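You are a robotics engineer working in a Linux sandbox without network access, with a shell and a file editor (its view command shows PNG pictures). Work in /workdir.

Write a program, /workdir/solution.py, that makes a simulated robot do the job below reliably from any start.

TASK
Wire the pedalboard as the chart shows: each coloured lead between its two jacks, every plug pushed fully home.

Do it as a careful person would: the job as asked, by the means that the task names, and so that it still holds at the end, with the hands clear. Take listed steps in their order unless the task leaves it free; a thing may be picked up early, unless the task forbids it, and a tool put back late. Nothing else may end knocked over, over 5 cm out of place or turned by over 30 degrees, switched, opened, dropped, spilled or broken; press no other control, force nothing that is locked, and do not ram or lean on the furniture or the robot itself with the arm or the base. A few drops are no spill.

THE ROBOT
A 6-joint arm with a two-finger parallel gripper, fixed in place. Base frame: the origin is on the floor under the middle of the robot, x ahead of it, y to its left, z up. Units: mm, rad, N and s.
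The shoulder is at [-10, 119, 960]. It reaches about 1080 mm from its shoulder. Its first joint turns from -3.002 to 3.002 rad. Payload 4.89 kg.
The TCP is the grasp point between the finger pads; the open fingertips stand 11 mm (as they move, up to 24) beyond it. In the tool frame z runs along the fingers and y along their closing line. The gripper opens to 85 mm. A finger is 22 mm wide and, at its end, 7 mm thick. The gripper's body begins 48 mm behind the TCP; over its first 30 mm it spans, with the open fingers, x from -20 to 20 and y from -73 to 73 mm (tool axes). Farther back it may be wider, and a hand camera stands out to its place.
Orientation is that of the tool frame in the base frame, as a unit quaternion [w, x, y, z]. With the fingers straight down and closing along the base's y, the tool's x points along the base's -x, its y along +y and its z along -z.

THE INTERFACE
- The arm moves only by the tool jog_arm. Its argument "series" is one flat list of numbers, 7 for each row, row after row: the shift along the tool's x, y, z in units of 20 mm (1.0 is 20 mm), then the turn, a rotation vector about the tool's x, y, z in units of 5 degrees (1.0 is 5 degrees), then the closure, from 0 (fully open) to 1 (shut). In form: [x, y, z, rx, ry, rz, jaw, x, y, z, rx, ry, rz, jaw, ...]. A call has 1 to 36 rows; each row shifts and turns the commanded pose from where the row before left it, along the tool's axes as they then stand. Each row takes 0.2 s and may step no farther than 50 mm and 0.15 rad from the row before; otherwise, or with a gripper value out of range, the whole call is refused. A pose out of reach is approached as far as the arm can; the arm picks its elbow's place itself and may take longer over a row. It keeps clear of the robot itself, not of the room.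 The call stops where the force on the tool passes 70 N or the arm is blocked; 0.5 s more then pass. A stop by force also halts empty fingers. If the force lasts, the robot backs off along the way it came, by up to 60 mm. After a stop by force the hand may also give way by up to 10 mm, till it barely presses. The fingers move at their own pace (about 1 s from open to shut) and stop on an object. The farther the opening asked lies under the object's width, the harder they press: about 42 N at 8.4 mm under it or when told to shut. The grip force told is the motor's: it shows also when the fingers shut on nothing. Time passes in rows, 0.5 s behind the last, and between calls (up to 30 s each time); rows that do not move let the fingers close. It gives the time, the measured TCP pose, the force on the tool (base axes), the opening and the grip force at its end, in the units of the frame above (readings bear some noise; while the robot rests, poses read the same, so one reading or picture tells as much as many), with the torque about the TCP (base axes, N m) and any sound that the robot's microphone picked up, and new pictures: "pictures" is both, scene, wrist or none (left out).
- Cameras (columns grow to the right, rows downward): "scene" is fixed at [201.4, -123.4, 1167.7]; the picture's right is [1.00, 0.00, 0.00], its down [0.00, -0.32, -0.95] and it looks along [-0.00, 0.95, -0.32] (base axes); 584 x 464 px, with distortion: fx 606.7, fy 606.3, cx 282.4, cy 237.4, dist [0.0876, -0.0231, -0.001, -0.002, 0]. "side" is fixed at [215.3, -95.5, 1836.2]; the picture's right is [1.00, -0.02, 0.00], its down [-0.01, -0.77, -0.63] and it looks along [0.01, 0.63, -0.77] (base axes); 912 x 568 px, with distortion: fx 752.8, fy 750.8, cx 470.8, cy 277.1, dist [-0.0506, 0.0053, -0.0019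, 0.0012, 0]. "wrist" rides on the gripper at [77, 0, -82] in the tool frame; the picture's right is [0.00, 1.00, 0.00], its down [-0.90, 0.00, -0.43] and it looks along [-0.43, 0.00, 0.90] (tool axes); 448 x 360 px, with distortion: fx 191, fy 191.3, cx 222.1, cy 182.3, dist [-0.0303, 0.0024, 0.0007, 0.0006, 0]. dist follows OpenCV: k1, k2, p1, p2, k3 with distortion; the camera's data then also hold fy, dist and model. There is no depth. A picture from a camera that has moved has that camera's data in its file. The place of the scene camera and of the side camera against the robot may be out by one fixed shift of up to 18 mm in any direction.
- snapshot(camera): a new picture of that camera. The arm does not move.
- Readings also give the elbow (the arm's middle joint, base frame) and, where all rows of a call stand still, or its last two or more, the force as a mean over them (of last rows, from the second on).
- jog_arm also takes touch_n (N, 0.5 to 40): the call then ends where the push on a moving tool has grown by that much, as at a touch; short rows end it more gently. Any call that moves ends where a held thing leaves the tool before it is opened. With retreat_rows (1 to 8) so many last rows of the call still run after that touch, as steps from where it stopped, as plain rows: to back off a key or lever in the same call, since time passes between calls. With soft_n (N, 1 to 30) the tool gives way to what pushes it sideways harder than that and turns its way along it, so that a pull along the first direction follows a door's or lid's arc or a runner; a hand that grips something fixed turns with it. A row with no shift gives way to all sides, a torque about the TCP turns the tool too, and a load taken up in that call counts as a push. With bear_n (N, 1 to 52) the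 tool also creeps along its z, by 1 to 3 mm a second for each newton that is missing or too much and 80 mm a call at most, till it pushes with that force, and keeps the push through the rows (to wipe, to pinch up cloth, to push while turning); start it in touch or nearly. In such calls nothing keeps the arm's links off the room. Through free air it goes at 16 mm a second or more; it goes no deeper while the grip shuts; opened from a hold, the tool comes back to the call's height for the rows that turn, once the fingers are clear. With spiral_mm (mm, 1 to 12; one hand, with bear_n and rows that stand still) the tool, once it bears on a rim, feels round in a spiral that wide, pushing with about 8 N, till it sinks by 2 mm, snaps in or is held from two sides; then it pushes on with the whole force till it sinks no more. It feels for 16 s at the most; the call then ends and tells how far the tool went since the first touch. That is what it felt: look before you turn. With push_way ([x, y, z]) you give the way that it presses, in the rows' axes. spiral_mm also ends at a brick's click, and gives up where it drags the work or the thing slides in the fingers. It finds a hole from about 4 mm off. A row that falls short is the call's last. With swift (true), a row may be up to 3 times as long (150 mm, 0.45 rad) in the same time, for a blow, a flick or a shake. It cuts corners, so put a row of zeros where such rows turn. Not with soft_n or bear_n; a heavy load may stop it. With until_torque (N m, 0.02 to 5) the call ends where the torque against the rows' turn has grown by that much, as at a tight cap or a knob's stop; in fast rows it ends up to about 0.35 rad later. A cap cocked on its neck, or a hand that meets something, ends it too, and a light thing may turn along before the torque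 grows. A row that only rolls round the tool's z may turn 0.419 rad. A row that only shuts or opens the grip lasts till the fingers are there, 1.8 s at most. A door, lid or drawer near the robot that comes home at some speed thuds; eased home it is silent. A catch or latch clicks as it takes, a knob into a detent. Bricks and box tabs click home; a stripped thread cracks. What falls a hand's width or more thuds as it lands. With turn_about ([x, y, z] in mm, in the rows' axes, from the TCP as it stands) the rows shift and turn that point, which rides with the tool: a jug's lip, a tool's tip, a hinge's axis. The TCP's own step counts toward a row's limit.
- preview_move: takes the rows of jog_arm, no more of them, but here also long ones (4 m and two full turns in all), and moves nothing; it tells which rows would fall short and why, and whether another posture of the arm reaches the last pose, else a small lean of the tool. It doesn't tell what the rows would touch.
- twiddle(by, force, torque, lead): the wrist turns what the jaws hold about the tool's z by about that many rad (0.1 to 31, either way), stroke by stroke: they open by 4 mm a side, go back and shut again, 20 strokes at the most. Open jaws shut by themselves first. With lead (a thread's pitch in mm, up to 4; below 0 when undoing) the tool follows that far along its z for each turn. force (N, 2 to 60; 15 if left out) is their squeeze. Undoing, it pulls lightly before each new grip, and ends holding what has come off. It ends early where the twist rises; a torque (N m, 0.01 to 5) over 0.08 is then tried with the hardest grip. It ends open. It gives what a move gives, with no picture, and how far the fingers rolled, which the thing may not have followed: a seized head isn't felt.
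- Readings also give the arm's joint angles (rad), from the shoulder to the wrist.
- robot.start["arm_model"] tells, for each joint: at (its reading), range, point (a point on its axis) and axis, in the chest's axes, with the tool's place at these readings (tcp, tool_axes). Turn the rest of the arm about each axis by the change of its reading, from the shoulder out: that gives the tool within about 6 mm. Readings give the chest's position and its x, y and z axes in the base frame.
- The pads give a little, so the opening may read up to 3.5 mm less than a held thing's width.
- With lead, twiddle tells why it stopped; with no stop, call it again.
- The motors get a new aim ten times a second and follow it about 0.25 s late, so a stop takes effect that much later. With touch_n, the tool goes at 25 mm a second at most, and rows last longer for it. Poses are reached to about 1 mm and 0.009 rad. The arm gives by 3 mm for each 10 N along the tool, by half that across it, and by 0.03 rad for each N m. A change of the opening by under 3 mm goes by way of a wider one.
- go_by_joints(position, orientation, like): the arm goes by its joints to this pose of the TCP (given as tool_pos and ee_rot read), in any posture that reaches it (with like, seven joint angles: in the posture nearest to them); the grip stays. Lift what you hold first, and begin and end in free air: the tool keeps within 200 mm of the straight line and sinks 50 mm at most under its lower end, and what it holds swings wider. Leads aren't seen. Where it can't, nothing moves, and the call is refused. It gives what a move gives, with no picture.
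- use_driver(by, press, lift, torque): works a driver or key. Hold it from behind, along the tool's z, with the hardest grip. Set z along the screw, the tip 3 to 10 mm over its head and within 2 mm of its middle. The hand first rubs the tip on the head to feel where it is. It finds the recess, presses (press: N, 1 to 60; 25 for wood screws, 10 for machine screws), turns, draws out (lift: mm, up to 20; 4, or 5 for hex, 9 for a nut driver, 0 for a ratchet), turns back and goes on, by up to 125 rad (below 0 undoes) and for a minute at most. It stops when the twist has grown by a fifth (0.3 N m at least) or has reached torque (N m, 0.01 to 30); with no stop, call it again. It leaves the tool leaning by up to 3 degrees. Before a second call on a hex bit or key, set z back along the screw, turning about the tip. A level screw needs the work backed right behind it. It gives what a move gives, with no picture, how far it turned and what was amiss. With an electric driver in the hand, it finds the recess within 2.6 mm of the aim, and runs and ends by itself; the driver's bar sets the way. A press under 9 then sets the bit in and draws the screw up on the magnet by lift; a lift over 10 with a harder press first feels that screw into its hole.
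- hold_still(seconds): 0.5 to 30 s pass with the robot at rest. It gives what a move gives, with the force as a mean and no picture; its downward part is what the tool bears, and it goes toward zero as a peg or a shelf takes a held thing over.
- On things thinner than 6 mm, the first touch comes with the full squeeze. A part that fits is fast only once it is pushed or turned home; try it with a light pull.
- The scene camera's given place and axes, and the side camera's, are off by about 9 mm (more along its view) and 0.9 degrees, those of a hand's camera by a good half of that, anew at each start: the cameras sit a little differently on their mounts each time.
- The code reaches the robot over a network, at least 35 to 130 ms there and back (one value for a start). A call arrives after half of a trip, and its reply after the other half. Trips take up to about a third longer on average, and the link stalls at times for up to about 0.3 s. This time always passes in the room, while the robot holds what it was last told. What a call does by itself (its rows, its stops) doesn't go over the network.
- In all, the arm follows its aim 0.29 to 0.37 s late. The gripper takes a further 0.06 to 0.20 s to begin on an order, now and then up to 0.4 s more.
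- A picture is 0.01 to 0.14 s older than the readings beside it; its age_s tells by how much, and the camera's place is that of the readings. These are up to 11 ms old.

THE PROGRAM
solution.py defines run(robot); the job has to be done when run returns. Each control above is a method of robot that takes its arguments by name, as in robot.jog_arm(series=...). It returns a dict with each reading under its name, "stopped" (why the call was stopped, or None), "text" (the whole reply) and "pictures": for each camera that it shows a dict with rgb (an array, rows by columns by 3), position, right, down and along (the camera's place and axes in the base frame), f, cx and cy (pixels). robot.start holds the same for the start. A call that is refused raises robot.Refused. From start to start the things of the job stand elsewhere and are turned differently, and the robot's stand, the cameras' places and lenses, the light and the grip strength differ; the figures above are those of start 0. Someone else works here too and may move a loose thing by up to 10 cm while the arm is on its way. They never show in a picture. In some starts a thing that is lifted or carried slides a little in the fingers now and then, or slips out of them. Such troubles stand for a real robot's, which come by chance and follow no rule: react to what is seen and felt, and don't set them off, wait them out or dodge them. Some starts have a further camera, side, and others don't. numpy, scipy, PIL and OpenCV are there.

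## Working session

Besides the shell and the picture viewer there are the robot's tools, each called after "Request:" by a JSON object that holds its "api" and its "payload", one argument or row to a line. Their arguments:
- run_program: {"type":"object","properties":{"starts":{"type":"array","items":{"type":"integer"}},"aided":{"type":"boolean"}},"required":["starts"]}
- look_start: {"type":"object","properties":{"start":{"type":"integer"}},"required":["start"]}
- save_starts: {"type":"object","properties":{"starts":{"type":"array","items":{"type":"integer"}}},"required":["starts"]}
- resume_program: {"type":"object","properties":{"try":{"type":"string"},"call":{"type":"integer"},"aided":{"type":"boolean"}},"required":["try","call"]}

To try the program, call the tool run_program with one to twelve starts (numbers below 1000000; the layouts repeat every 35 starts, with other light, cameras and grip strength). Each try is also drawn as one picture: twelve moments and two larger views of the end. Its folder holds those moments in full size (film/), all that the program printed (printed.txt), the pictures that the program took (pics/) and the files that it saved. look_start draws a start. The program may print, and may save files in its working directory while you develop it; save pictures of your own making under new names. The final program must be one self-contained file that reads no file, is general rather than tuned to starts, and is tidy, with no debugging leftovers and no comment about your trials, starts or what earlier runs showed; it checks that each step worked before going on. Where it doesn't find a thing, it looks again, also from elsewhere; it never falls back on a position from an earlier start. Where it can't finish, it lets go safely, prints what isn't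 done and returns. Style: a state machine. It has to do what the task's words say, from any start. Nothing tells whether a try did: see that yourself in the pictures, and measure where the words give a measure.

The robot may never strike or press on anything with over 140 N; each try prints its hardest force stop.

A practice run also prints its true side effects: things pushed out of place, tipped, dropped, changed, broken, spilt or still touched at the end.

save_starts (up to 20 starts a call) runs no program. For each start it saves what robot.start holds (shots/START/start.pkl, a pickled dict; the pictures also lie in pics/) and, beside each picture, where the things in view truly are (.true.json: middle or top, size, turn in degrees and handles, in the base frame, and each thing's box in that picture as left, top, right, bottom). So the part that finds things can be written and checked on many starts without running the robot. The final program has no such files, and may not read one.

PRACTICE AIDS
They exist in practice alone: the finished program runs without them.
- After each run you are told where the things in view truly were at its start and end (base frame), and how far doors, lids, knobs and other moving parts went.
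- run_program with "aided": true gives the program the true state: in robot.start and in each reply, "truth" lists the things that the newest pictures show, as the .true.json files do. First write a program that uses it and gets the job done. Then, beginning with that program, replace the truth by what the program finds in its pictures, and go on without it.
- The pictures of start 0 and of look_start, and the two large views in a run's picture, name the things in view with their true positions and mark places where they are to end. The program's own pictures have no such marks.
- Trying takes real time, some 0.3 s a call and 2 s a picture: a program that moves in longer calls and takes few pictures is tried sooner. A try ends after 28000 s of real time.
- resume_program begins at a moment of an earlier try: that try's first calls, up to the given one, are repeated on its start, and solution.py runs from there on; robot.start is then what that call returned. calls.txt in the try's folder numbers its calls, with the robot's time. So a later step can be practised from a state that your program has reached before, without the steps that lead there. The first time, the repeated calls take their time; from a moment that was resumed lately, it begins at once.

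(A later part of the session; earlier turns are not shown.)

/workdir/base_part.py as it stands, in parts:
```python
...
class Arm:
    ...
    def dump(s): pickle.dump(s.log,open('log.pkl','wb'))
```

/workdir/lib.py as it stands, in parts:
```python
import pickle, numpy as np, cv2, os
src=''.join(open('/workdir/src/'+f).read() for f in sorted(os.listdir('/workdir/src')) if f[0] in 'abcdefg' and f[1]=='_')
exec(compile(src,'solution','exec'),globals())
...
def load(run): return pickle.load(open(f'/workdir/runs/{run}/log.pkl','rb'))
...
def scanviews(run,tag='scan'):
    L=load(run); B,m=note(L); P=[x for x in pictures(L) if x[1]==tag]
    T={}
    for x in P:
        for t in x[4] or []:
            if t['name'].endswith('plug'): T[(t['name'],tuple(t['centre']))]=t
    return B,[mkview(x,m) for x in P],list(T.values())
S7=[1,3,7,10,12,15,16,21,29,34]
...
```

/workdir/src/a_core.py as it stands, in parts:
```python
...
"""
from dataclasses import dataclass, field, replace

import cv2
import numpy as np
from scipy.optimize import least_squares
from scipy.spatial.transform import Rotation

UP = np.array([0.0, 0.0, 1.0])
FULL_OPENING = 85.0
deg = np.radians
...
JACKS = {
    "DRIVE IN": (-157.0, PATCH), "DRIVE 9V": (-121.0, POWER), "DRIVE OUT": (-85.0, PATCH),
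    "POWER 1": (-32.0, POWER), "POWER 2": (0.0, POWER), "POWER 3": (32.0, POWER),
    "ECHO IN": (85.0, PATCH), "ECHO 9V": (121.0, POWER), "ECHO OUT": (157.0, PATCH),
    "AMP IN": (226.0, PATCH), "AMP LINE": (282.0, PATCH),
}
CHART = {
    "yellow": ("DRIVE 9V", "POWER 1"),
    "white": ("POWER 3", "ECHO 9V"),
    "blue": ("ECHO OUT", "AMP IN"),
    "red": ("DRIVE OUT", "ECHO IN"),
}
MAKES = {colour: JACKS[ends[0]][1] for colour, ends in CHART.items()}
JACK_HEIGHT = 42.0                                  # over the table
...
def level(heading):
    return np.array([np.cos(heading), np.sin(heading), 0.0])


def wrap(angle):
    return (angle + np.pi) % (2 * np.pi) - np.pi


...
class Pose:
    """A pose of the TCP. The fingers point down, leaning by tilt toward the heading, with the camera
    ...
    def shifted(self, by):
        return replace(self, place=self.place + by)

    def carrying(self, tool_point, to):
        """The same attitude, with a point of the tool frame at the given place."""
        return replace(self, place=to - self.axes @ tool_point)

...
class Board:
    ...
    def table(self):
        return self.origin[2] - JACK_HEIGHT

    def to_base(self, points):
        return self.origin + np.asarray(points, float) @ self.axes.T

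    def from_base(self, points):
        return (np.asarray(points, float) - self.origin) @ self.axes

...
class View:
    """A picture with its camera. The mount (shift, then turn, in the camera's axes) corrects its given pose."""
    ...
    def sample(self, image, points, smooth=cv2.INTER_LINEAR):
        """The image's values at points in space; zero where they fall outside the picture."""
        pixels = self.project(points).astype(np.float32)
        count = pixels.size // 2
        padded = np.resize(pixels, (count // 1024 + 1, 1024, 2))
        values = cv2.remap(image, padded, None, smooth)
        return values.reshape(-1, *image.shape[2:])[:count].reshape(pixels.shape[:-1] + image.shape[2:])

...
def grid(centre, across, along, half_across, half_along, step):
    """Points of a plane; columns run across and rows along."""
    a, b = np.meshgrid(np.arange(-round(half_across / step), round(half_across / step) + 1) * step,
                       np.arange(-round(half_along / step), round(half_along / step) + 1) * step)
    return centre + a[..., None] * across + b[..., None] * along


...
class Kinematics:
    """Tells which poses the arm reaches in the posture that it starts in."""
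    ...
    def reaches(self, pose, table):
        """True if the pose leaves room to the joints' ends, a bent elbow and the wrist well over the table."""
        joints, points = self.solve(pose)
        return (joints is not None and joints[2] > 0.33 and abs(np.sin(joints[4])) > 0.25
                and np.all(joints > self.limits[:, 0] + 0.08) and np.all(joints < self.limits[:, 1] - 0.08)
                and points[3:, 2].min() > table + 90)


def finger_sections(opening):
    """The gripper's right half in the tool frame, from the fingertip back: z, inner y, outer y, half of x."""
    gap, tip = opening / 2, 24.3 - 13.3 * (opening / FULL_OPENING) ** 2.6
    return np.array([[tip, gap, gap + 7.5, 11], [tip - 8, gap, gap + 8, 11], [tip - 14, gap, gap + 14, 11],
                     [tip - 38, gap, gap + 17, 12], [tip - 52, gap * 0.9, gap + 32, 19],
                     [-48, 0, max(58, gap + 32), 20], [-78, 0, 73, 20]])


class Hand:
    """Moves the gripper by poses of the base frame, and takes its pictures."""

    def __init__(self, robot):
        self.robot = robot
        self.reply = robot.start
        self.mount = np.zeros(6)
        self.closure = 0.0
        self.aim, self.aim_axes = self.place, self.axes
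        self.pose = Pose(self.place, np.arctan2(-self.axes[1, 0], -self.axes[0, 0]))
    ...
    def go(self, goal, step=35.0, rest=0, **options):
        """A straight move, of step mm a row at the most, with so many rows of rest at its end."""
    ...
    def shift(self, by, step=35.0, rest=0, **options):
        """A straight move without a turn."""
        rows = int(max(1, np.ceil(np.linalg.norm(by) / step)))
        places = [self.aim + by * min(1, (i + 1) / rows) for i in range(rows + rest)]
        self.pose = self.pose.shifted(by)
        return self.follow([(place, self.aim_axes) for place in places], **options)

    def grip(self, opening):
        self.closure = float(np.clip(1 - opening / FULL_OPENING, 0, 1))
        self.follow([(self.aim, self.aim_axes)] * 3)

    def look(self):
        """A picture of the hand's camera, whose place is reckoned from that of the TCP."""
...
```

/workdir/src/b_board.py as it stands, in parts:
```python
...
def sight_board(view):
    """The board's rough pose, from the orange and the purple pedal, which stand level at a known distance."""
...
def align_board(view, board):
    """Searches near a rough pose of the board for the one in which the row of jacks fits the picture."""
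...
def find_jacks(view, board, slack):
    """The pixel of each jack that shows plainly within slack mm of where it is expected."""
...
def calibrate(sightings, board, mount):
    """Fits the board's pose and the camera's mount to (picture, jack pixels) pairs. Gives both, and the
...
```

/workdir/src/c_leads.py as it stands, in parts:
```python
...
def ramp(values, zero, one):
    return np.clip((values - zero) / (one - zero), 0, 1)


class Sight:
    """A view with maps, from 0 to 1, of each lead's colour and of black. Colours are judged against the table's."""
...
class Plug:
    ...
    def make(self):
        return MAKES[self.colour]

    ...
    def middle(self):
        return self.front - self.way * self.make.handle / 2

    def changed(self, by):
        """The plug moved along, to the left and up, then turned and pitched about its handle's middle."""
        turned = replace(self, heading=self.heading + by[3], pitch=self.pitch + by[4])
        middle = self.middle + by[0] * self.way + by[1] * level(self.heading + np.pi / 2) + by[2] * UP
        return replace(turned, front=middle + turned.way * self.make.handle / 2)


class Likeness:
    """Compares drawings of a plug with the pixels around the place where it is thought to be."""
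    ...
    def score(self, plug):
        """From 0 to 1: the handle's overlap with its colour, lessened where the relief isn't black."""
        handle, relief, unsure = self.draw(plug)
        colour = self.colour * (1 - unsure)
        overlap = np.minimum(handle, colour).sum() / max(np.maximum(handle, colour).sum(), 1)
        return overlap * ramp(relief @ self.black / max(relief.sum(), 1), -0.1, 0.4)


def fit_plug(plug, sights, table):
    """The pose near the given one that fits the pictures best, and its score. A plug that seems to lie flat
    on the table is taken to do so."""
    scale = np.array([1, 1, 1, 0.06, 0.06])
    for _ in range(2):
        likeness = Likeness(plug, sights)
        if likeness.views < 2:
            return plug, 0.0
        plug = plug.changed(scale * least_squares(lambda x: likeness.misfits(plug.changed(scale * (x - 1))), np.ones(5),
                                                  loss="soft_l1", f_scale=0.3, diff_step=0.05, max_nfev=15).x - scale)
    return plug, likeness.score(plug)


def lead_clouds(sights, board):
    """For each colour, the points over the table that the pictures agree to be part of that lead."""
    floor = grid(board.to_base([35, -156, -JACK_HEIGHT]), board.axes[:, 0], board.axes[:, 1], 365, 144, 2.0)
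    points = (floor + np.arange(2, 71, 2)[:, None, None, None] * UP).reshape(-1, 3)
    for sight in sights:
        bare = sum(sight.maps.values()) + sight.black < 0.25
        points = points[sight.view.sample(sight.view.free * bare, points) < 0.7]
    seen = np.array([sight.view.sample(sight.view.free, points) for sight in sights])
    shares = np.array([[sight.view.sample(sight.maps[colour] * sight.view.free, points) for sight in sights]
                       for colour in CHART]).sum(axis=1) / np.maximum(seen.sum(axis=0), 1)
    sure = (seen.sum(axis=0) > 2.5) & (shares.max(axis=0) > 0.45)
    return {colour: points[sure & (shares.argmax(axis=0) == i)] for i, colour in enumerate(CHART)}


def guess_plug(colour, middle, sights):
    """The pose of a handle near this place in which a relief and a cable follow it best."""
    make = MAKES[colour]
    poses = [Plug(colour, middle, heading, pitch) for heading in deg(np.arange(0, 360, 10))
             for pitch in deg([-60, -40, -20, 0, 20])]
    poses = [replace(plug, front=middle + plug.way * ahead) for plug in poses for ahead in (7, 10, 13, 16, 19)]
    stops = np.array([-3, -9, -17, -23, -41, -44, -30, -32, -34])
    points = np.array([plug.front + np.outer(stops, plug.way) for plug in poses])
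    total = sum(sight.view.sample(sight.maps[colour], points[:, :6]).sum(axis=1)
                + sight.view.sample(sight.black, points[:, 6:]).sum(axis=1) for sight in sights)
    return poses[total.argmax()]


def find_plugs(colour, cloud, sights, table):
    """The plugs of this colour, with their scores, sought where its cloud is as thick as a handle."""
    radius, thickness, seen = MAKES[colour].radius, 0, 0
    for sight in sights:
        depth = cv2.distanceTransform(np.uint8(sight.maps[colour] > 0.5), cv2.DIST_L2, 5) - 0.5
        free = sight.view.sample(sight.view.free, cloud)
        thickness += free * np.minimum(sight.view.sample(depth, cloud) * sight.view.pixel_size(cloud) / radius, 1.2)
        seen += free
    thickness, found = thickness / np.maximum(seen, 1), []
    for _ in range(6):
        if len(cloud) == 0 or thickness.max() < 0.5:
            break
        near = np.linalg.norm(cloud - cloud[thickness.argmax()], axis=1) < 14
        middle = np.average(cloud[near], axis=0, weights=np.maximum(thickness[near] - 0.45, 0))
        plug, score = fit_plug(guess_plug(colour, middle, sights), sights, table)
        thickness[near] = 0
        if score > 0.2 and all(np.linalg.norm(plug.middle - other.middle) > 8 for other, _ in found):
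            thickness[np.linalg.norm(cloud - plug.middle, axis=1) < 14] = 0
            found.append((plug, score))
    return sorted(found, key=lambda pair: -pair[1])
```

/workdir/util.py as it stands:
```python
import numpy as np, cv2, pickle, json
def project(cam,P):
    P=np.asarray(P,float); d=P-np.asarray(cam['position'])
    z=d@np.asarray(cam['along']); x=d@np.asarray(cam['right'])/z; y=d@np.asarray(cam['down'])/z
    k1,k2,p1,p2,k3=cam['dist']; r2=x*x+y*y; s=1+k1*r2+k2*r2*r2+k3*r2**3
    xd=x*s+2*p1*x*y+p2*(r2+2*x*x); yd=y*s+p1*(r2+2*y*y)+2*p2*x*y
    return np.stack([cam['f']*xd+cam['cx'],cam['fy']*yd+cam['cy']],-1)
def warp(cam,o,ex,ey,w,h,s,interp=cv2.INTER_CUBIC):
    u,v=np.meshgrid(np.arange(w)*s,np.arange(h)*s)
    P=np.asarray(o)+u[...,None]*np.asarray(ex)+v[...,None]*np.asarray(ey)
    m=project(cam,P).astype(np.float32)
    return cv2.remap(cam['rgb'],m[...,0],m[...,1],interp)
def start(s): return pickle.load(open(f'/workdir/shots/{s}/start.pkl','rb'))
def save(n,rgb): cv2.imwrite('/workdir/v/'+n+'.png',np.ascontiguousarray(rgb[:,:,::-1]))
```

View /workdir/v/a.png

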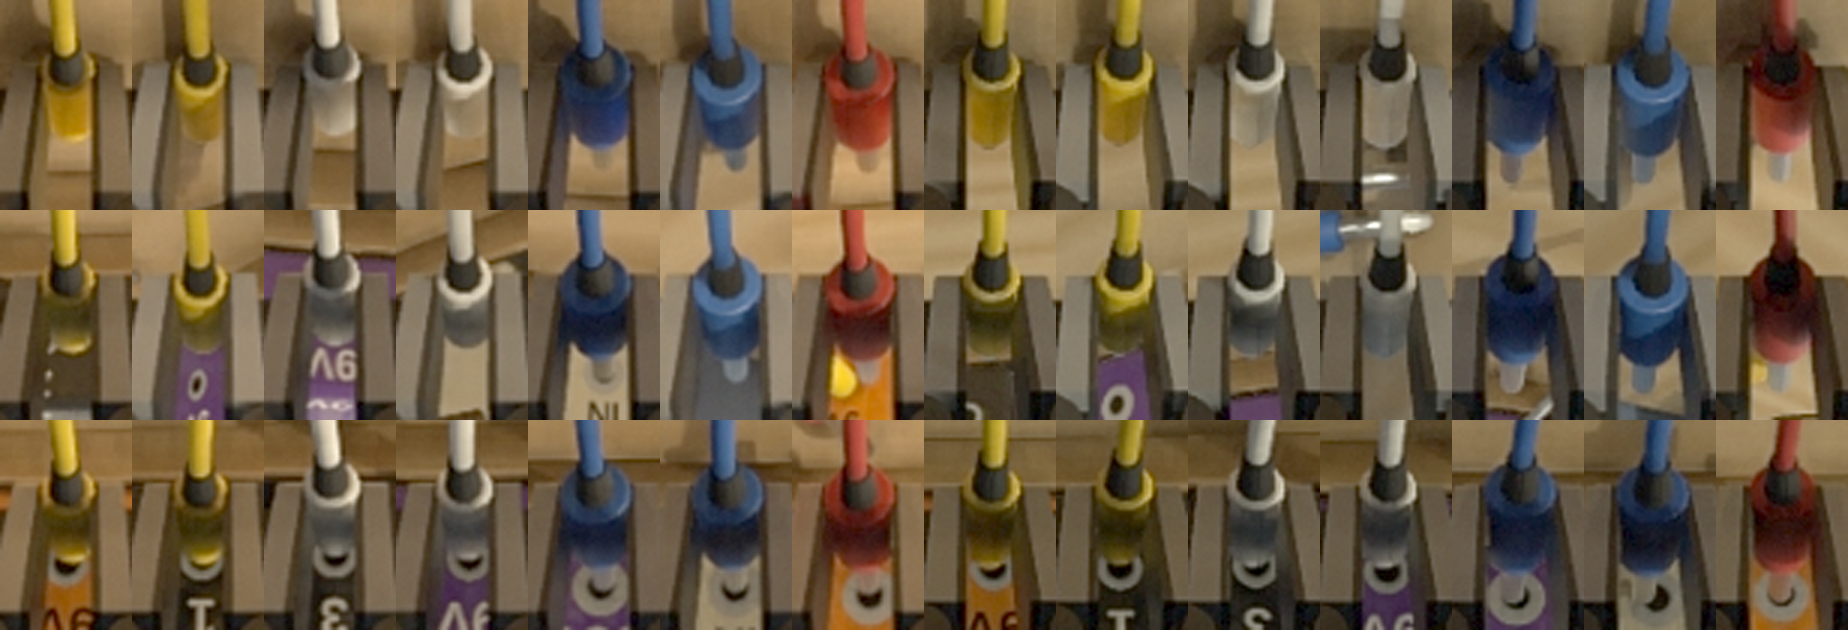

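```bash
cd /workdir && python - <<'EOF'
s=open('src/c_leads.py').read()
s=s.replace('''    return plug, likeness.score(plug)
''','''    cable = plug.front - np.outer([39, 42], plug.way)
    seen = sum(sight.view.sample(sight.view.free, cable).sum() for sight in sights)
    follows = sum(sight.view.sample(sight.maps[plug.colour] * sight.view.free, cable).sum() for sight in sights)
    return plug, likeness.score(plug) * ramp(follows / max(seen, 1), 0.0, 0.4)
''')
s=s.replace('''def fit_plug(plug, sights, table):
    """The pose near the given one that fits the pictures best, and its score. A plug that seems to lie flat
    on the table is taken to do so."""''','''def fit_plug(plug, sights):
    """The pose near the given one that fits the pictures best, and its score, which is low if no cable follows."""''')
s=s.replace('sights), sights, table)','sights), sights)').replace('def find_plugs(colour, cloud, sights, table)','def find_plugs(colour, cloud, sights)')
s=s.replace('''    make = MAKES[colour]
    poses = [Plug''','''    poses = [Plug''')
s=s.replace('''    """The plugs of this colour, with their scores, sought where its cloud is as thick as a handle."""''','''    """The plugs of this colour, the likeliest first, sought where its cloud is as thick as a handle."""''')
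s=s.replace('if score > 0.2 and','if score > 0.45 and')
s=s.replace('''    return sorted(found, key=lambda pair: -pair[1])
''','''    return [plug for plug, _ in sorted(found, key=lambda pair: -pair[1])]


def seat_gap(colour, jack, board, sights):
    """How far a plug of this colour stands out of the jack, told by its relief; None if it holds no such plug."""
    gaps = np.arange(-3, MAKES[colour].pin + 0.1, 0.25)
    plugs = [Plug(colour, board.jack(jack) - gap * level(board.heading), board.heading) for gap in gaps]
    stops = np.r_[np.arange(-23, -16.9), np.arange(-35, -27.9), np.arange(-42, -36.9)]
    points = np.array([plug.front + np.outer(stops, plug.way) for plug in plugs])
    total = seen = 0
    for sight in sights:
        free = sight.view.sample(sight.view.free, points).min(axis=1)
        tint = sight.view.sample(sight.maps[colour], points)
        total += free * (tint[:, :7].mean(axis=1) + tint[:, 15:].mean(axis=1) - 2 * tint[:, 7:15].mean(axis=1)) / 2
        seen += free
    scores = total / np.maximum(seen, 1.5)
    return gaps[scores.argmax()] if scores.max() > 0.4 else None
''')
open('src/c_leads.py','w').write(s)
EOF
cat > src/d_plan.py <<'EOF'
# ---------------------------------------------------------------------------------------------- planning

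# What the hand keeps clear of, as boxes of the board frame: left, right, front, back, top.
FIXTURES = np.array([[-203, 343, -8, 130, -21], [-177, 177, 0, 130, 25], [-177, 177, 45, 130, 44],
                     [193, 315, 0, 130, 125], [-500, 500, 130, 500, 240], [412, 900, -900, 900, 900]], float)
CABLE = 290.0
GRIP_BACK = 23.5            # from the handle's front to the fingertips' rear edge


@dataclass(frozen=True)
class Hold:
    """How a plug sits in the fingers."""
    colour: str
    front: np.ndarray           # in the tool frame
    tilt: float                 # of the hand, when the plug is level
    about: float = 0.0          # the hand's heading less the plug's

    def pose(self, front, heading, roll=0.0):
        return Pose(front, heading + self.about, self.tilt, roll).carrying(self.front, front)


@dataclass(frozen=True)
class Move:
    """Takes a plug to a jack or, with no jack, lays it on the table."""
    plug: Plug
    grasp: Pose
    opening: float
    hold: Hold
    jack: str | None
    front: np.ndarray           # where the handle's front is to be in the end
    roll: float
    cost: float


def in_loop(colour, spot, margin):
    """True if this place of the board frame will be under the lead's loop, or within a margin of it."""
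    left, right = (JACKS[name][0] for name in CHART[colour])
    half = (right - left) / 2
    bend = -36 - max(CABLE - np.pi * half, 0) / 2
    return np.hypot(spot[0] - left - half, min(spot[1] - bend, 0)) < half + margin


def spans(colour, other):
    """True if the first lead has to pass over the other one."""
    (left, right), (near, far) = ([JACKS[name][0] for name in CHART[c]] for c in (colour, other))
    return right - left > far - near and (left < near < right or left < far < right)


class Planner:
    """Finds grasps that the arm reaches and that keep the hand off the fixtures and the leads."""

    def __init__(self, kinematics, board):
        self.kinematics, self.board = kinematics, board

    def allows(self, pose, opening):
        sections = finger_sections(opening)
        z = np.linspace(sections[0, 0], sections[-1, 0], 24)
        outer, half = (np.interp(-z, -sections[:, 0], sections[:, i]) for i in (2, 3))
        ring = np.array([level(angle) for angle in np.arange(0, 6.28, 0.5)])
        hull = np.vstack([np.column_stack([a * half, b * outer, z]) for a in (-1, 1) for b in (-1, -0.5, 0.5, 1)]
                         + [ring * radius + centre for radius, centre in (
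                             (40, [0, 0, -85]), (48, [0, 0, -150]), (62, [0, 0, -230]), (28, [77, 0, -78]))])
        x, y, z = self.board.from_base(pose.place + hull @ pose.axes.T).T[:, :, None]
        left, right, front, back, top = FIXTURES.T
        return (not np.any((x > left - 1) & (x < right + 1) & (y > front - 1) & (y < back) & (z < top + 1))
                and z.min() > -JACK_HEIGHT - 1 and self.kinematics.reaches(pose, self.board.table))

    @staticmethod
    def snags(pose, opening, clutter):
        """How many points of the clutter the gripper meets on its way down to the pose."""
        sections = finger_sections(opening)
        met = np.zeros(len(clutter), bool)
        for height in np.arange(0, 70, 5):
            x, y, z = ((clutter - pose.place - UP * height) @ pose.axes).T
            inner, outer, half = (np.interp(-z, -sections[:, 0], sections[:, i]) for i in (1, 2, 3))
            met |= (z < sections[0, 0]) & (np.abs(x) < half) & (np.abs(y) < outer)
        return met.sum()

    def grasps(self, plug, clutter, tilts, abouts=(0.0,)):
        """(cost, pose, opening, hold) of the ways to take the plug, the best first."""
        radius, found = plug.make.radius, []
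        along = np.clip((clutter - plug.front) @ plug.way, -60, plug.make.pin)
        apart = np.linalg.norm(clutter - plug.front - np.outer(along, plug.way), axis=1)
        clutter = clutter[(apart > np.where(along > -30, radius + 3, 6)) & (apart < 120)]
        for about in abouts:
            heading = self.board.heading + wrap(plug.heading + about - self.board.heading + 1.2) - 1.2
            for rank, tilt in enumerate(tilts):
                pose = Pose(plug.front, heading, tilt + plug.pitch * np.cos(about))
                back = GRIP_BACK if about == 0 else plug.make.handle - GRIP_BACK
                edge = plug.front - plug.way * back - UP * (radius - 0.7)
                pose = pose.carrying(np.array([11, 0, 24]), edge)
                pose = pose.shifted(UP * max(0, -22 * np.sin(pose.tilt)))
                hold = Hold(plug.colour, (plug.front - pose.place) @ pose.axes, tilt, about)
                for spare in (11, 6):
                    opening = 2 * radius + spare
                    cost = self.snags(pose, opening, clutter) + 2 * rank + (11 - spare) + 10 * bool(about)
                    found.append((cost, pose, opening, hold))
        for cost, pose, opening, hold in sorted(found, key=lambda option: option[0]):
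            if self.allows(pose, opening) and self.allows(pose.shifted(UP * 70), opening):
                yield cost, pose, opening, hold

    def plugging(self, plug, jack, clutter):
        """The best move of the plug into the jack, or None."""
        front = self.board.jack(jack)
        for cost, pose, opening, hold in self.grasps(plug, clutter, deg([20, 26, 14, 32, 8, 38])):
            for roll in deg([0, -10, -20]):
                home = hold.pose(front, self.board.heading, roll)
                if self.allows(home, opening) and self.allows(home.shifted(UP * 50), opening):
                    return Move(plug, pose, opening, hold, jack, front, roll, cost)
        return None

    def free_spots(self, colour, wish, clouds, later):
        """Places for a handle's front on the table, those first that are clear and near the wished one
        (board frame). The loops of the leads named as later count as taken."""
        points = {name: self.board.from_base(cloud) for name, cloud in clouds.items()}
        spots = []
        for x in np.arange(-260, 321, 10.0):
            for y in np.arange(-150, -64, 15.0):
                crowd = {name: np.sum((np.abs(p[:, 0] - x) < 24) & (p[:, 1] < y + 35) & (p[:, 1] > y - 50))
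                         for name, p in points.items()}
                cost = (np.hypot(x - wish[0], y - wish[1]) + sum(crowd.values()) - 0.98 * crowd[colour]
                        + 300 * any(in_loop(name, (x, y - 13), 35) for name in later))
                spots.append((cost, self.board.to_base([x, y, MAKES[colour].radius - JACK_HEIGHT])))
        return [spot for _, spot in sorted(spots, key=lambda pair: pair[0])[:12]]

    def laying(self, plug, spots, clutter):
        """The best move of the plug to one of the spots, where it points at the board, or None."""
        for cost, pose, opening, hold in self.grasps(plug, clutter, deg([20, 10, 30, 0, 40, -15, -30]), (0.0, np.pi)):
            hold = replace(hold, about=-hold.about)
            for spot in spots:
                if self.allows(hold.pose(spot, self.board.heading), opening):
                    return Move(plug, pose, opening, hold, None, spot, 0.0, cost)
        return None
EOF
cat > src/e_job.py <<'EOF'
# ---------------------------------------------------------------------------------------------- the job

# Poses of the TCP for measuring the jacks: x, y, z in the board frame, then heading and tilt in degrees.
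SURVEY = [(0, -75, 85, 0, 30), (30, -55, 45, 0, 38), (120, -90, 55, -30, 35), (-20, -80, 55, 35, 35),
          (0, -110, 110, -90, 0), (120, -130, 40, -180, -45), (-70, -135, 45, -180, -45), (0, -90, 110, 0, 0)]
# Places of the camera for seeing the leads: x, y, z in the board frame, then the hand's tilt in degrees.
SCAN = [(-220, -240, 185, 10), (-160, -115, 175, 5), (-60, -240, 185, 10), (20, -115, 175, 5),
        (100, -240, 185, 10), (200, -125, 170, 8), (250, -240, 175, 12)]
CAMERA = np.array([77.0, 0.0, -82.0])
CARRY_HEIGHT = 68.0         # of a plug over the table, above the plugs in the jacks
# Where the pin is tried around a jack: to the right and up.
PECKS = [(0, 0), (0, 2.5), (0, -2.5), (2.2, 0), (-2.2, 0), (0, 5), (0, -5), (2.2, 2.5), (-2.2, 2.5), (2.2, -2.5),
         (-2.2, -2.5)]
MOST_MOVES = 30


class State(Enum):
    LOCATE = auto()
    SURVEY = auto()
    SCAN = auto()
    CHOOSE = auto()
    APPROACH = auto()
    GRASP = auto()
    LAY = auto()
    CARRY = auto()
    ENTER = auto()
    PRESS = auto()
    PUT_BACK = auto()
    RELEASE = auto()
    PARK = auto()
    DONE = auto()


class Job:
    """The state machine. Each state is a method that gives the next state."""

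    def __init__(self, robot):
        self.robot, self.hand, self.kinematics = robot, Hand(robot), Kinematics(robot.start)
        self.board = self.planner = self.move = self.hold = None
        self.sights, self.clouds, self.loose, self.gaps = [], {}, {}, {}
        self.snapped = set()
        self.moves = self.blind_scans = self.scans = 0

    def run(self):
        state = State.LOCATE
        while state is not State.DONE:
            state = getattr(self, state.name.lower())()

    def locate(self):
        hand = self.hand
        board = sight_board(View(self.robot.start["pictures"]["scene"]))
        place = board.to_base([0, -110, 230])
        hand.go(Pose(place + UP * max(0, hand.place[2] - place[2]), board.heading, deg(10)), rest=2)
        self.board = sight_board(hand.look())
        return State.SURVEY

    def survey(self):
        hand, board, sightings = self.hand, self.board, []
        for x, y, z, heading, tilt in SURVEY:
            pose = Pose(board.to_base([x, y, z]), board.heading + deg(heading), deg(tilt))
            if not self.kinematics.reaches(pose, board.table):
                continue
            hand.go(pose, rest=2)
            view = hand.look()
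            if not sightings:
                board = align_board(view, board)
            sightings.append((view.picture, find_jacks(view, board, 7.0)))
            board, hand.mount, misfit = calibrate(sightings, board, hand.mount)
        self.board, self.planner = board, Planner(self.kinematics, board)
        return State.SCAN

    def scan(self):
        """Looks over the table and the jacks from several places."""
        hand, board = self.hand, self.board
        hand.closure, self.sights = 0.0, []
        aside = np.array([(0, 0, 0), (35, 25, -25), (-35, -20, 15)])[self.blind_scans % 3]
        for x, y, z, tilt in SCAN[::1 if board.from_base(hand.place)[0] < 20 else -1]:
            for ease in range(6):
                camera = board.to_base(aside + [x - 10 * ease, y - 15 * ease, z - 5 * ease])
                pose = Pose(camera, board.heading, deg(tilt + 4 * ease)).carrying(CAMERA, camera)
                if self.planner.allows(pose, FULL_OPENING):
                    hand.go(pose, step=45, rest=2)
                    self.sights.append(Sight(hand.look(), board))
                    break
        self.clouds = lead_clouds(self.sights, board)
        for colour, jacks in CHART.items():
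            self.gaps.update({jack: seat_gap(colour, jack, board, self.sights) for jack in jacks})
            taken = [board.jack(jack) for jack in jacks if self.gaps[jack] is not None]
            plugs = [plug for plug in find_plugs(colour, self.clouds[colour], self.sights)
                     if board.from_base(plug.middle)[2] < -12
                     or all(np.linalg.norm(plug.front - jack) > 32 for jack in taken)]
            self.loose[colour] = sorted(plugs[:2 - len(taken)], key=lambda plug: board.from_base(plug.middle)[0])
        return State.CHOOSE

    def open_jacks(self, colour):
        return [jack for jack in CHART[colour] if self.gaps.get(jack) is None]

    def in_the_way(self, colour):
        """The other leads that have a plug where this lead's loop is to be."""
        return [other for other in CHART if other != colour and not spans(colour, other) and
                any(in_loop(colour, self.board.from_base(plug.middle), 22) for plug in self.loose[other])]

    def choose(self):
        pending = [colour for colour in CHART if self.open_jacks(colour)]
        if not pending or self.moves >= MOST_MOVES:
            return State.PARK
        colour = min(pending, key=lambda name: len(self.open_jacks(name)) if not any(
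            spans(name, other) for other in pending) else 3)
        self.move = None
        if len(self.open_jacks(colour)) == 2:
            for other in self.in_the_way(colour)[:1]:
                if self.in_the_way(other) or any(spans(other, name) for name in pending):
                    self.move = self.clearing(other, colour)
                else:
                    colour = other
        self.move = self.move or self.plugging(colour)
        if self.move is None:
            self.blind_scans += 1
            return State.SCAN if self.blind_scans < 3 else State.PARK
        self.blind_scans = 0
        self.moves += 1
        return State.APPROACH

    @property
    def clutter(self):
        return np.vstack(list(self.clouds.values()))

    def spots(self, colour, wish):
        later = [name for name in CHART if name != colour and (spans(colour, name) or not self.open_jacks(name))]
        return self.planner.free_spots(colour, wish, self.clouds, later)

    def clearing(self, colour, owner):
        """The next move that takes a lead sideways out of the place of another one's loop."""
        left, right = (JACKS[name][0] for name in CHART[owner])
        side = -1 if JACKS[CHART[colour][0]][0] < right and spans(colour, owner) else 1
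        near = left - 55 if side < 0 else right + 55
        plugs = self.loose[colour][::-side]
        wishes = [near + side * 62, near][-len(plugs):]
        for plug, wish in zip(plugs, wishes):
            x, y, _ = self.board.from_base(plug.front)
            if (wish - x) * side > 15:
                return self.planner.laying(plug, self.spots(colour, (wish, np.clip(y, -120, -80))), self.clutter)
        return None

    def plugging(self, colour):
        """The next move for this lead. Of two loose plugs that one goes first which leads away from the other."""
        plugs, jacks = self.loose[colour], self.open_jacks(colour)
        if len(plugs) < len(jacks):
            return None
        options = []
        for i, (plug, jack) in enumerate(zip(plugs, jacks)):
            apart = (self.board.from_base(plugs[-1 - i].middle)[0] - JACKS[jack][0]) * (1 - 2 * i)
            move = self.planner.plugging(plug, jack, self.clutter)
            if move:
                options.append((move.cost - 0.5 * min(apart, 150), move))
        if options:
            return min(options, key=lambda option: option[0])[1]
        for plug, jack in zip(plugs, jacks):
            move = self.planner.laying(plug, self.spots(colour, (JACKS[jack][0], -100)), self.clutter)
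            if move:
                return move
        return None

    def approach(self):
        """Goes over the plug and makes sure, from close by, that it still lies there."""
        hand, move = self.hand, self.move
        hand.closure = 1 - move.opening / FULL_OPENING
        over = move.grasp.shifted(UP * 70 - level(move.grasp.heading) * 10)
        hand.go(replace(over, place=np.r_[over.place[:2], max(over.place[2], hand.place[2] - 20)]))
        hand.go(over, rest=2)
        sight = Sight(hand.look(), self.board)
        if Likeness(move.plug, [sight]).score(move.plug) < 0.35:
            return State.SCAN
        plug, _ = fit_plug(move.plug, self.sights + [sight])
        if abs(plug.middle[2] - self.board.table - plug.make.radius) < 2.6 and abs(plug.pitch) < deg(7):
            plug = plug.changed([0, 0, self.board.table + plug.make.radius - plug.middle[2], 0, -plug.pitch])
        move = (self.planner.plugging(plug, move.jack, self.clutter) if move.jack else
                self.planner.laying(plug, [move.front], self.clutter))
        if move is None:
            return State.SCAN
        self.move = move
        return State.GRASP

    def grasp(self):
        hand, move = self.hand, self.move
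        hand.closure = 1 - move.opening / FULL_OPENING
        hand.go(move.grasp.shifted(UP * 70))
        hand.go(move.grasp.shifted(UP * 10), step=12, touch_n=6, rest=1)
        hand.settle(move.grasp.place + UP * 10, 0.8)
        hand.shift(UP * (move.grasp.place[2] - hand.place[2]), step=2, touch_n=3, rest=1)
        hand.grip(0)
        hand.look()
        if abs(hand.opening - 2 * move.plug.make.radius) > 1.5:
            return State.RELEASE
        front = (move.plug.front - hand.place) @ hand.axes
        self.hold = replace(move.hold, front=front * [1, 0, 1])
        hand.shift(UP * (self.board.table + CARRY_HEIGHT - move.plug.front[2]), step=15, rest=1)
        hand.look()
        return State.CARRY if move.jack else State.LAY

    @property
    def holding(self):
        return self.hand.opening > 2 * self.move.plug.make.radius - 3

    def lay(self):
        hand, front = self.hand, self.move.front
        down = self.hold.pose(front, self.board.heading)
        hand.go(down.shifted(UP * (self.board.table + CARRY_HEIGHT - front[2])), step=20)
        hand.go(down.shifted(UP * 10), step=12)
        hand.go(down.shifted(UP * 0.5), step=2, touch_n=3)
        return State.RELEASE

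    def carry(self):
        hand, move, way = self.hand, self.move, level(self.board.heading)
        mouth = self.hold.pose(move.front - way * move.plug.make.pin, self.board.heading, move.roll)
        hand.go(mouth.shifted(UP * (CARRY_HEIGHT - JACK_HEIGHT) - way * 14), step=20)
        hand.go(mouth.shifted(-way * 5), step=10, rest=2)
        hand.look()
        return State.ENTER if self.holding else State.RELEASE

    def tip(self):
        """Where the pin's tip is taken to be, from the jack, in the board's axes."""
        front = self.hand.place + self.hand.axes @ self.hold.front
        tilt = self.hold.tilt
        way = self.hand.axes @ [-np.cos(tilt), 0, np.sin(tilt)]
        return (front + way * self.move.plug.make.pin - self.move.front) @ self.board.axes

    def enter(self):
        """Feels the pin into the jack."""
        hand, axes = self.hand, self.board.axes
        for right, up in PECKS:
            hand.shift(axes[:, 1] * (-4 - self.tip()[1]), step=5)
            hand.settle(hand.place + axes @ (np.array([right, -4, up]) - self.tip()), 0.5, axes[:, 1])
            hand.shift(axes[:, 1] * (7 - self.tip()[1]), step=1.2, touch_n=5)
            if self.tip()[1] > 3.5:
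                return State.PRESS
        return State.PUT_BACK

    def press(self):
        """Pushes until the plug is heard to snap home."""
        hand, way, pin = self.hand, level(self.board.heading), self.move.plug.make.pin
        hand.sounds = ""
        for _ in range(3):
            hand.shift(way * (pin + 8 - self.tip()[1]), step=1.2, touch_n=19)
            if "snap" in hand.sounds:
                self.snapped.add(self.move.jack)
                break
        hand.look()
        return State.RELEASE

    def put_back(self):
        """Lays the plug down again, to take it anew."""
        hand, colour = self.hand, self.move.plug.colour
        hand.shift(level(self.board.heading) * (-14 - self.tip()[1]), step=5)
        hand.shift(UP * (CARRY_HEIGHT - JACK_HEIGHT), step=10)
        self.move = replace(self.move, front=self.spots(colour, (JACKS[self.move.jack][0], -110))[0], jack=None)
        return State.LAY

    def release(self):
        hand = self.hand
        hand.shift(hand.place - hand.aim)
        hand.grip(self.move.opening)
        hand.shift(UP * max(self.board.origin[2] + 80 - hand.place[2], 10) - level(hand.pose.heading) * 10, step=15)
        return State.SCAN

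    def park(self):
        self.hand.go(Pose(self.board.to_base([0, -170, 200]), self.board.heading, deg(10)))
        return State.DONE


def run(robot):
    Job(robot).run()
EOF
python - <<'EOF'
s=open('/workdir/src/a_core.py').read()
s=s.replace('from dataclasses import dataclass, field, replace\n','from dataclasses import dataclass, replace\nfrom enum import Enum, auto\n')
s=s.replace('''    def grip(self, opening):''','''    def settle(self, place, tolerance, free=np.zeros(3)):
        """Corrects the hand's place by its readings until it is within the tolerance, but for a free direction."""
        for _ in range(4):
            miss = place - self.place
            miss -= free * (miss @ free)
            if np.abs(miss).max() < tolerance:
                break
            self.shift(miss)

    def grip(self, opening):''')
open('/workdir/src/a_core.py','w').write(s)
EOF
cat > src/dev.py <<'EOF'


# ------------------------------------------------------------------ development wrapper
import pickle as _pickle, time as _time, traceback as _tb
class _Rec:
    def __init__(s, robot):
        s._r = robot; s.start = robot.start; s.Refused = robot.Refused; s.log = [('start', {}, robot.start, None)]; s.tag = None
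    def __getattr__(s, name):
        f = getattr(s._r, name)
        def g(**kw):
            r = f(**kw); s.log.append((name, kw, r, s.tag)); return r
        return g
_T = []
def _p(job, p):
    b = job.board.from_base(p.middle)
    return f"{p.colour[0]}({b[0]:.0f},{b[1]:.0f},{b[2]+42:.0f},h{np.degrees(wrap(p.heading-job.board.heading)):.0f},p{np.degrees(p.pitch):.0f})"
def _wrapstate(name):
    f = getattr(Job, name)
    def g(job):
        rec = job.robot; rec.tag = name; n0 = len(rec.log)
        nxt = f(job); h = job.hand; m = job.move; t = ''
        if name == 'survey': rec.log.append(('note', dict(board=(job.board.origin, job.board.yaw), mount=h.mount), {}, None))
        if name == 'scan': t = ' '.join(_p(job, p) for c in job.loose for p in job.loose[c]) + ' ' + str({k: float(v) for k, v in job.gaps.items() if v is not None})
        if name in ('choose', 'approach') and m: t = f"{_p(job, m.plug)} -> {m.jack or job.board.from_base(m.front).round()} tilt {np.degrees(m.hold.tilt):.0f} about {m.hold.about:.0f} roll {np.degrees(m.roll):.0f} open {m.opening} cost {m.cost}"
        if name == 'grasp': t = f"open {h.opening} grip {h.reply['grip_force']} front {job.hold.front.round(1) if job.hold else None}"
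        if name in ('carry', 'enter', 'press') and job.hold: t = f"tip {job.tip().round(1)} F {(h.force @ job.board.axes).round(1)} open {h.opening} calls {len(rec.log)-n0} {h.sounds if name == 'press' else ''}"
        rec.log.append(('note', dict(state=name, next=nxt.name, text=t, hold=job.hold and vars(job.hold), jack=m and m.jack, plug=m and vars(m.plug)), {}, None))
        _T.append(f"[{sum(1 for e in rec.log[1:] if e[0] != 'note')}] {name}>{nxt.name.lower()} {t}")
        return nxt
    setattr(Job, name, g)
for _s in State:
    if hasattr(Job, _s.name.lower()): _wrapstate(_s.name.lower())
_run = run
def run(robot):
    rec = _Rec(robot); _T.clear()
    try: _run(rec)
    except Exception: _T.append(_tb.format_exc()); print(_T[-1][-700:])
    _pickle.dump(rec.log, open('log.pkl', 'wb')); open('trace.txt', 'w').write('\n'.join(_T) + '\n')
    print('moves', sum('choose>approach' in t for t in _T), 'snaps', sum('snap' in t for t in _T))
EOF
cat > build.sh <<'EOF'
#!/bin/bash
cd /workdir; { cat src/a_core.py; for f in src/b_board.py src/c_leads.py src/d_plan.py src/e_job.py; do echo; echo; cat $f; done; } | cat -s > /tmp/s.py
python - <<'PY'
import re
s=''
for f in ('a_core','b_board','c_leads','d_plan','e_job'): s+=open(f'/workdir/src/{f}.py').read().strip('\n')+'\n\n\n'
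open('/workdir/solution.py','w').write(s.rstrip('\n')+'\n')
PY
[ "$1" = final ] || cat src/dev.py >> solution.py
python -m py_compile solution.py && wc -l solution.py
EOF
chmod +x build.sh; sed -i '/^cd \/workdir; {/c\cd /workdir' build.sh; ./build.sh
sed -i "s/if f\[0\] in 'abcdefg' and f\[1\]=='_')/if f[0] in 'abcde' and f[1]=='_')/; s/src=''.join/src='\\\\n'.join/" lib.py
cat > t8.py <<'EOF'
from lib import *
import time,types
for s in S7:
    L=load(f'007_start{s}'); B,V,T=scanviews(f'007_start{s}')
    job=Job(types.SimpleNamespace(start=L[0][2])); job.board=B; job.planner=Planner(job.kinematics,B)
    it=iter(V+V[:2]); job.hand.go=lambda *a,**k:True; job.hand.look=lambda:next(it)
    t0=time.time(); job.scan(); t1=time.time(); st=job.choose(); m=job.move
    print(s,round(t1-t0,1),round(time.time()-t1,1),[len(x) for x in job.loose.values()],{k:v for k,v in job.gaps.items() if v is not None},st.name,m and (m.plug.colour,B.from_base(m.plug.middle).round(),m.jack or B.from_base(m.front).round(),np.degrees(m.hold.tilt).round(),m.cost))
EOF
python t8.py
```

```text
1054 solution.py
1 3.3 0.1 [2, 2, 2, 2] {} APPROACH ('red', array([-138., -136.,  -37.]), array([-240., -120.,  -35.]), np.float64(20.0), np.int64(131))
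3 3.0 0.1 [2, 2, 2, 2] {} APPROACH ('white', array([  46., -118.,  -36.]), array([  90., -105.,  -36.]), np.float64(-30.0), np.int64(17))
7 3.0 0.0 [2, 2, 2, 2] {} APPROACH ('yellow', array([ -37., -140.,  -37.]), 'DRIVE 9V', np.float64(20.0), np.int64(16))
10 3.4 0.0 [2, 2, 2, 2] {} APPROACH ('yellow', array([ -52., -122.,  -37.]), 'DRIVE 9V', np.float64(20.0), np.int64(31))
12 2.9 0.1 [2, 2, 2, 2] {} APPROACH ('red', array([-140., -114.,  -36.]), array([-240., -105.,  -35.]), np.float64(-30.0), np.int64(155))
15 3.1 0.1 [2, 2, 2, 2] {} APPROACH ('red', array([-176., -111.,  -36.]), array([-240., -105.,  -35.]), np.float64(30.0), np.int64(133))
16 3.5 0.1 [2, 2, 2, 2] {} APPROACH ('red', array([-152., -113.,  -37.]), array([-240., -105.,  -35.]), np.float64(10.0), np.int64(52))
21 3.2 0.0 [2, 2, 2, 2] {} APPROACH ('yellow', array([ 52., -46., -37.]), 'DRIVE 9V', np.float64(20.0), np.int64(2))
29 3.3 0.1 [2, 2, 2, 2] {} APPROACH ('red', array([-160., -121.,  -37.]), array([-240., -105.,  -35.]), np.float64(0.0), np.int64(116))
34 3.0 0.1 [2, 2, 2, 2] {} APPROACH ('red', array([-161., -126.,  -36.]), array([-240., -120.,  -35.]), np.float64(40.0), np.int64(123))
```

```bash
cd /workdir && cat >> lib.py <<'EOF'
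COL={'red':(255,0,0),'blue':(40,110,255),'yellow':(255,230,0),'white':(255,255,255)}
def drawcloud(C,B,s=2):
    im=np.zeros((380*s,740*s,3),np.uint8)
    for c,p in C.items():
        q=B.from_base(p); q=q[np.argsort(q[:,2])]
        for x,y,z in q:
            col=tuple(int(k*min(1,0.35+(z+42)/20)) for k in COL[c])
            cv2.rectangle(im,(int((x+330)*s),int(-y*s)),(int((x+332)*s)-1,int((-y+2)*s)-1),col,-1)
            cv2.rectangle(im,(int((x+330)*s),int((375-z-42)*s)),(int((x+332)*s)-1,int((377-z-42)*s)-1),col,-1)
    return im
EOF
cat > t9.py <<'EOF'
from lib import *
ims=[]
for s in (3,16):
    B,V,T=scanviews(f'007_start{s}'); SS=[Sight(v,B) for v in V]; ims.append(drawcloud(lead_clouds(SS,B),B))
save('a',np.vstack(ims))
EOF
python t9.py
```

```text
(no output)
```

View /workdir/v/a.png

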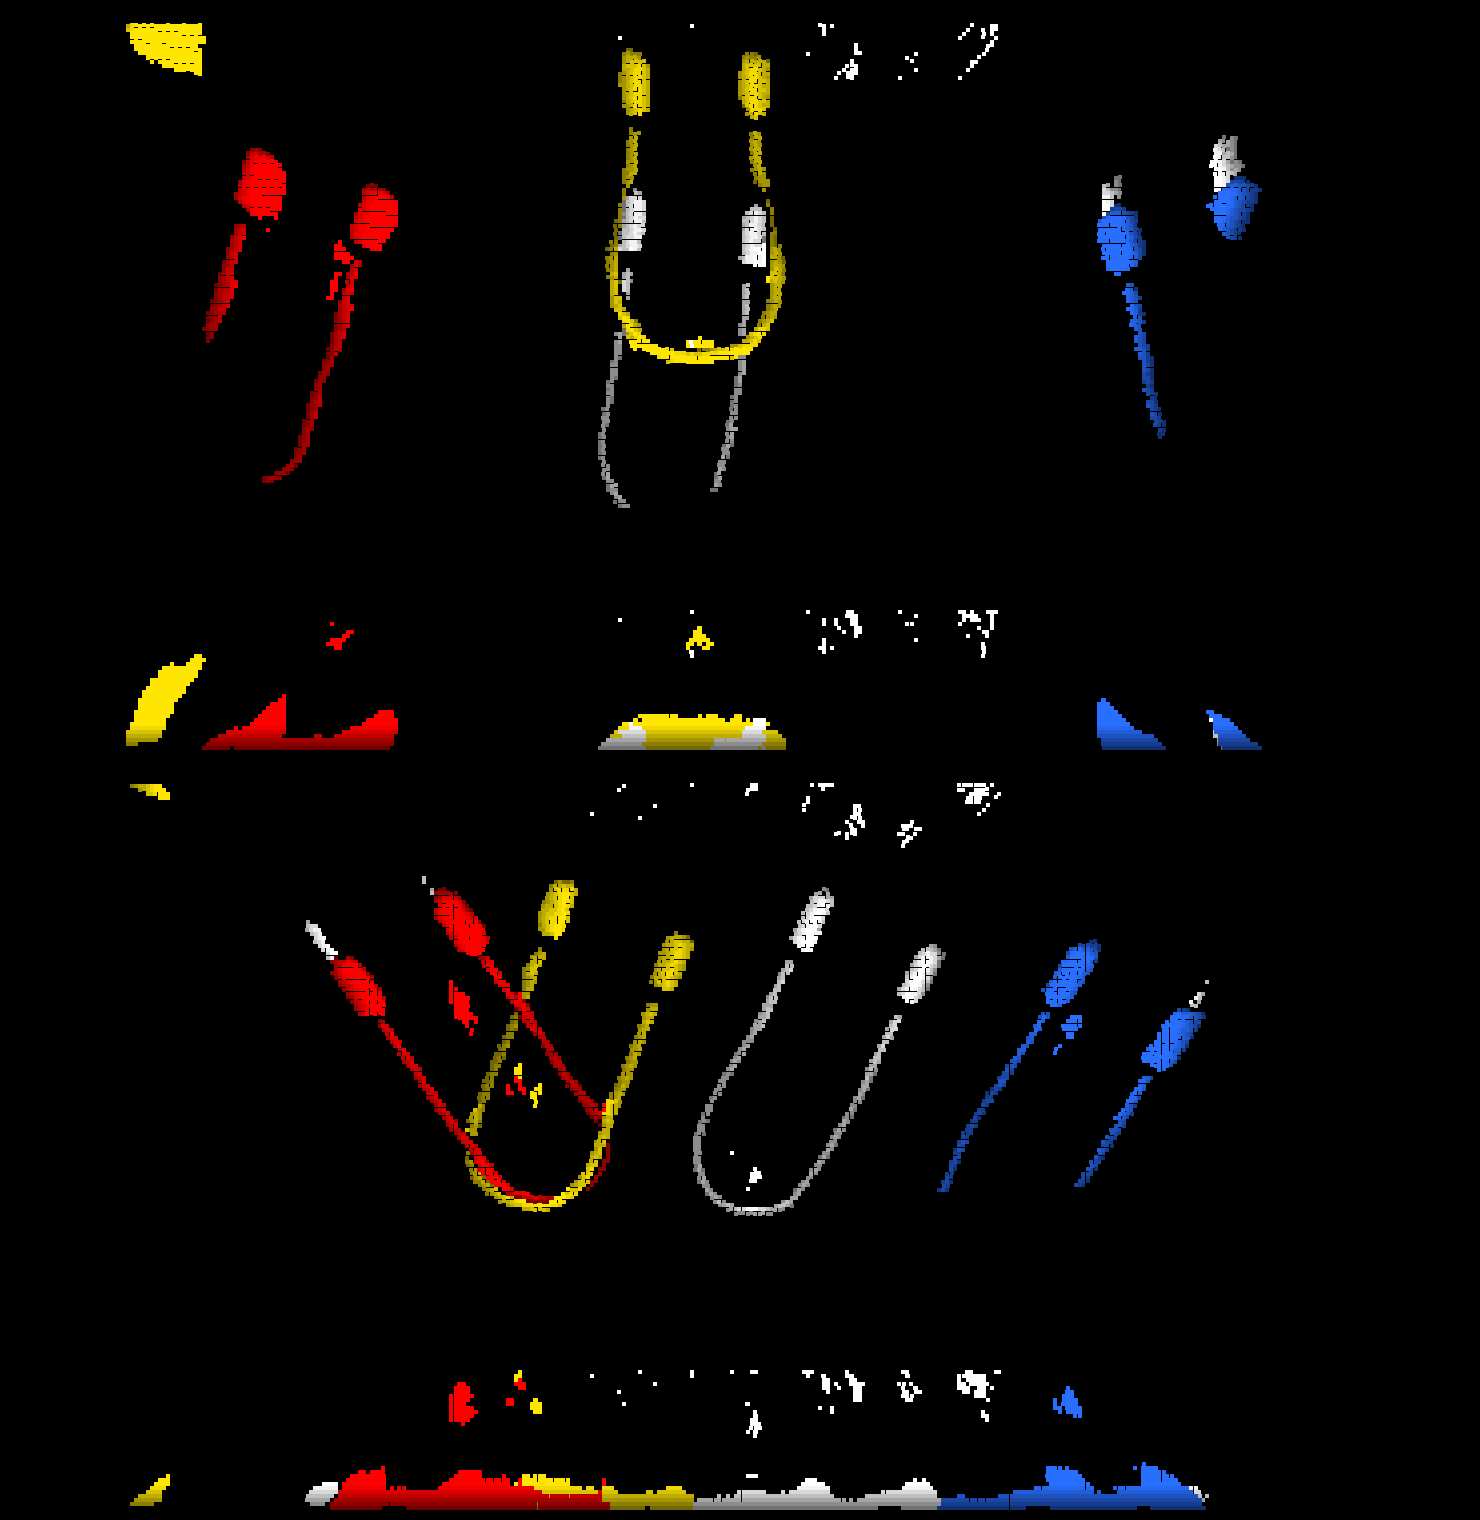

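```bash
cd /workdir && python - <<'EOF'
s=open('src/c_leads.py').read()
a=s.index('def lead_clouds'); b=s.index('def guess_plug')
s=s[:a]+'''def lead_clouds(sights, board):
    """For each colour, the points over the table that the pictures agree to be part of that lead."""
    floor = grid(board.to_base([35, -156, -JACK_HEIGHT]), board.axes[:, 0], board.axes[:, 1], 365, 144, 2.0)
    space = floor + np.arange(2, 81, 2)[:, None, None, None] * UP
    points, kept = space.reshape(-1, 3), np.arange(space.size // 3)
    for sight in sights:
        bare = sum(sight.maps.values()) + sight.black < 0.3
        kept = kept[sight.view.sample(sight.view.free * bare, points[kept]) < 0.7]
    seen = sum(sight.view.sample(sight.view.free, points[kept]) for sight in sights)
    shares = np.array([sum(sight.view.sample(sight.maps[colour] * sight.view.free, points[kept]) for sight in sights)
                       for colour in CHART]) / np.maximum(seen, 1)
    sure = (seen > 2.5) & (shares.max(axis=0) > 0.45)
    kept, colours = kept[sure], shares.argmax(axis=0)[sure]

    # A small patch that floats by itself is a chance overlap of different things.
    filled = np.zeros(space.shape[:3], bool)
    filled.flat[kept] = True
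    patches, _ = ndimage.label(ndimage.maximum_filter(filled, 3))
    real = np.array([False] + [box[0].start < 3 or max(side.stop - side.start for side in box) > 25
                               for box in ndimage.find_objects(patches)])[patches.flat[kept]]
    return {colour: points[kept[real & (colours == i)]] for i, colour in enumerate(CHART)}


'''+s[b:]
open('src/c_leads.py','w').write(s)
s=open('src/a_core.py').read()
s=s.replace('import numpy as np\n','import numpy as np\nfrom scipy import ndimage\n')
open('src/a_core.py','w').write(s)
s=open('src/d_plan.py').read()
s=s.replace('''        along = np.clip((clutter - plug.front) @ plug.way, -60, plug.make.pin)
        apart = np.linalg.norm(clutter - plug.front - np.outer(along, plug.way), axis=1)
        clutter = clutter[(apart > np.where(along > -30, radius + 3, 6)) & (apart < 120)]
''','''        clutter = np.vstack([cloud[(apart > (radius + 12 if colour == plug.colour else radius)) & (apart < 120)]
                             for colour, cloud in clouds.items() for apart in [plug.distance(cloud)]])
''').replace('def grasps(self, plug, clutter,','def grasps(self, plug, clouds,').replace('self.grasps(plug, clutter','self.grasps(plug, clouds').replace('jack, clutter):','jack, clouds):').replace('spots, clutter):','spots, clouds):')
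open('src/d_plan.py','w').write(s)
s=open('src/c_leads.py').read()
s=s.replace('''    def changed(self, by):''','''    def distance(self, points):
        """Of points from the axis, between the pin's tip and the first stretch of cable."""
        along = np.clip((points - self.front) @ self.way, -50, self.make.pin)
        return np.linalg.norm(points - self.front - np.outer(along, self.way), axis=1)

    def changed(self, by):''')
open('src/c_leads.py','w').write(s)
s=open('src/e_job.py').read()
s=s.replace('''    @property
    def clutter(self):
        return np.vstack(list(self.clouds.values()))

''','').replace('self.clutter','self.clouds').replace('self.board.from_base(plug.middle), 22)','self.board.from_base(plug.middle), 12)')
open('src/e_job.py','w').write(s)
EOF
python t8.py && ./build.sh
```

```text
1 4.4 0.1 [2, 2, 2, 2] {} APPROACH ('red', array([-138., -136.,  -37.]), array([-240., -120.,  -35.]), np.float64(20.0), np.int64(0))
3 4.0 0.1 [2, 2, 2, 2] {} APPROACH ('yellow', array([-13., -42., -37.]), 'DRIVE 9V', np.float64(20.0), np.int64(0))
7 4.1 0.0 [2, 2, 2, 2] {} APPROACH ('yellow', array([ -37., -140.,  -37.]), 'DRIVE 9V', np.float64(20.0), np.int64(0))
10 4.7 0.0 [2, 2, 2, 2] {} APPROACH ('yellow', array([ -52., -122.,  -37.]), 'DRIVE 9V', np.float64(20.0), np.int64(0))
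12 4.3 0.1 [2, 2, 2, 2] {} APPROACH ('red', array([-140., -114.,  -36.]), array([-240., -105.,  -35.]), np.float64(20.0), np.int64(6))
15 4.1 0.1 [2, 2, 2, 2] {} APPROACH ('red', array([-176., -111.,  -36.]), array([-240., -105.,  -35.]), np.float64(20.0), np.int64(9))
16 4.6 0.1 [2, 2, 2, 2] {} APPROACH ('red', array([-152., -113.,  -37.]), array([-240., -105.,  -35.]), np.float64(20.0), np.int64(0))
21 4.3 0.0 [2, 2, 2, 2] {} APPROACH ('yellow', array([ 52., -46., -37.]), 'DRIVE 9V', np.float64(20.0), np.int64(0))
29 4.3 0.1 [2, 2, 2, 2] {} APPROACH ('red', array([-160., -121.,  -37.]), array([-240., -105.,  -35.]), np.float64(20.0), np.int64(0))
34 4.3 0.1 [2, 2, 2, 2] {} APPROACH ('red', array([-161., -126.,  -36.]), array([-240., -120.,  -35.]), np.float64(0.0), np.int64(7))
1064 solution.py
```

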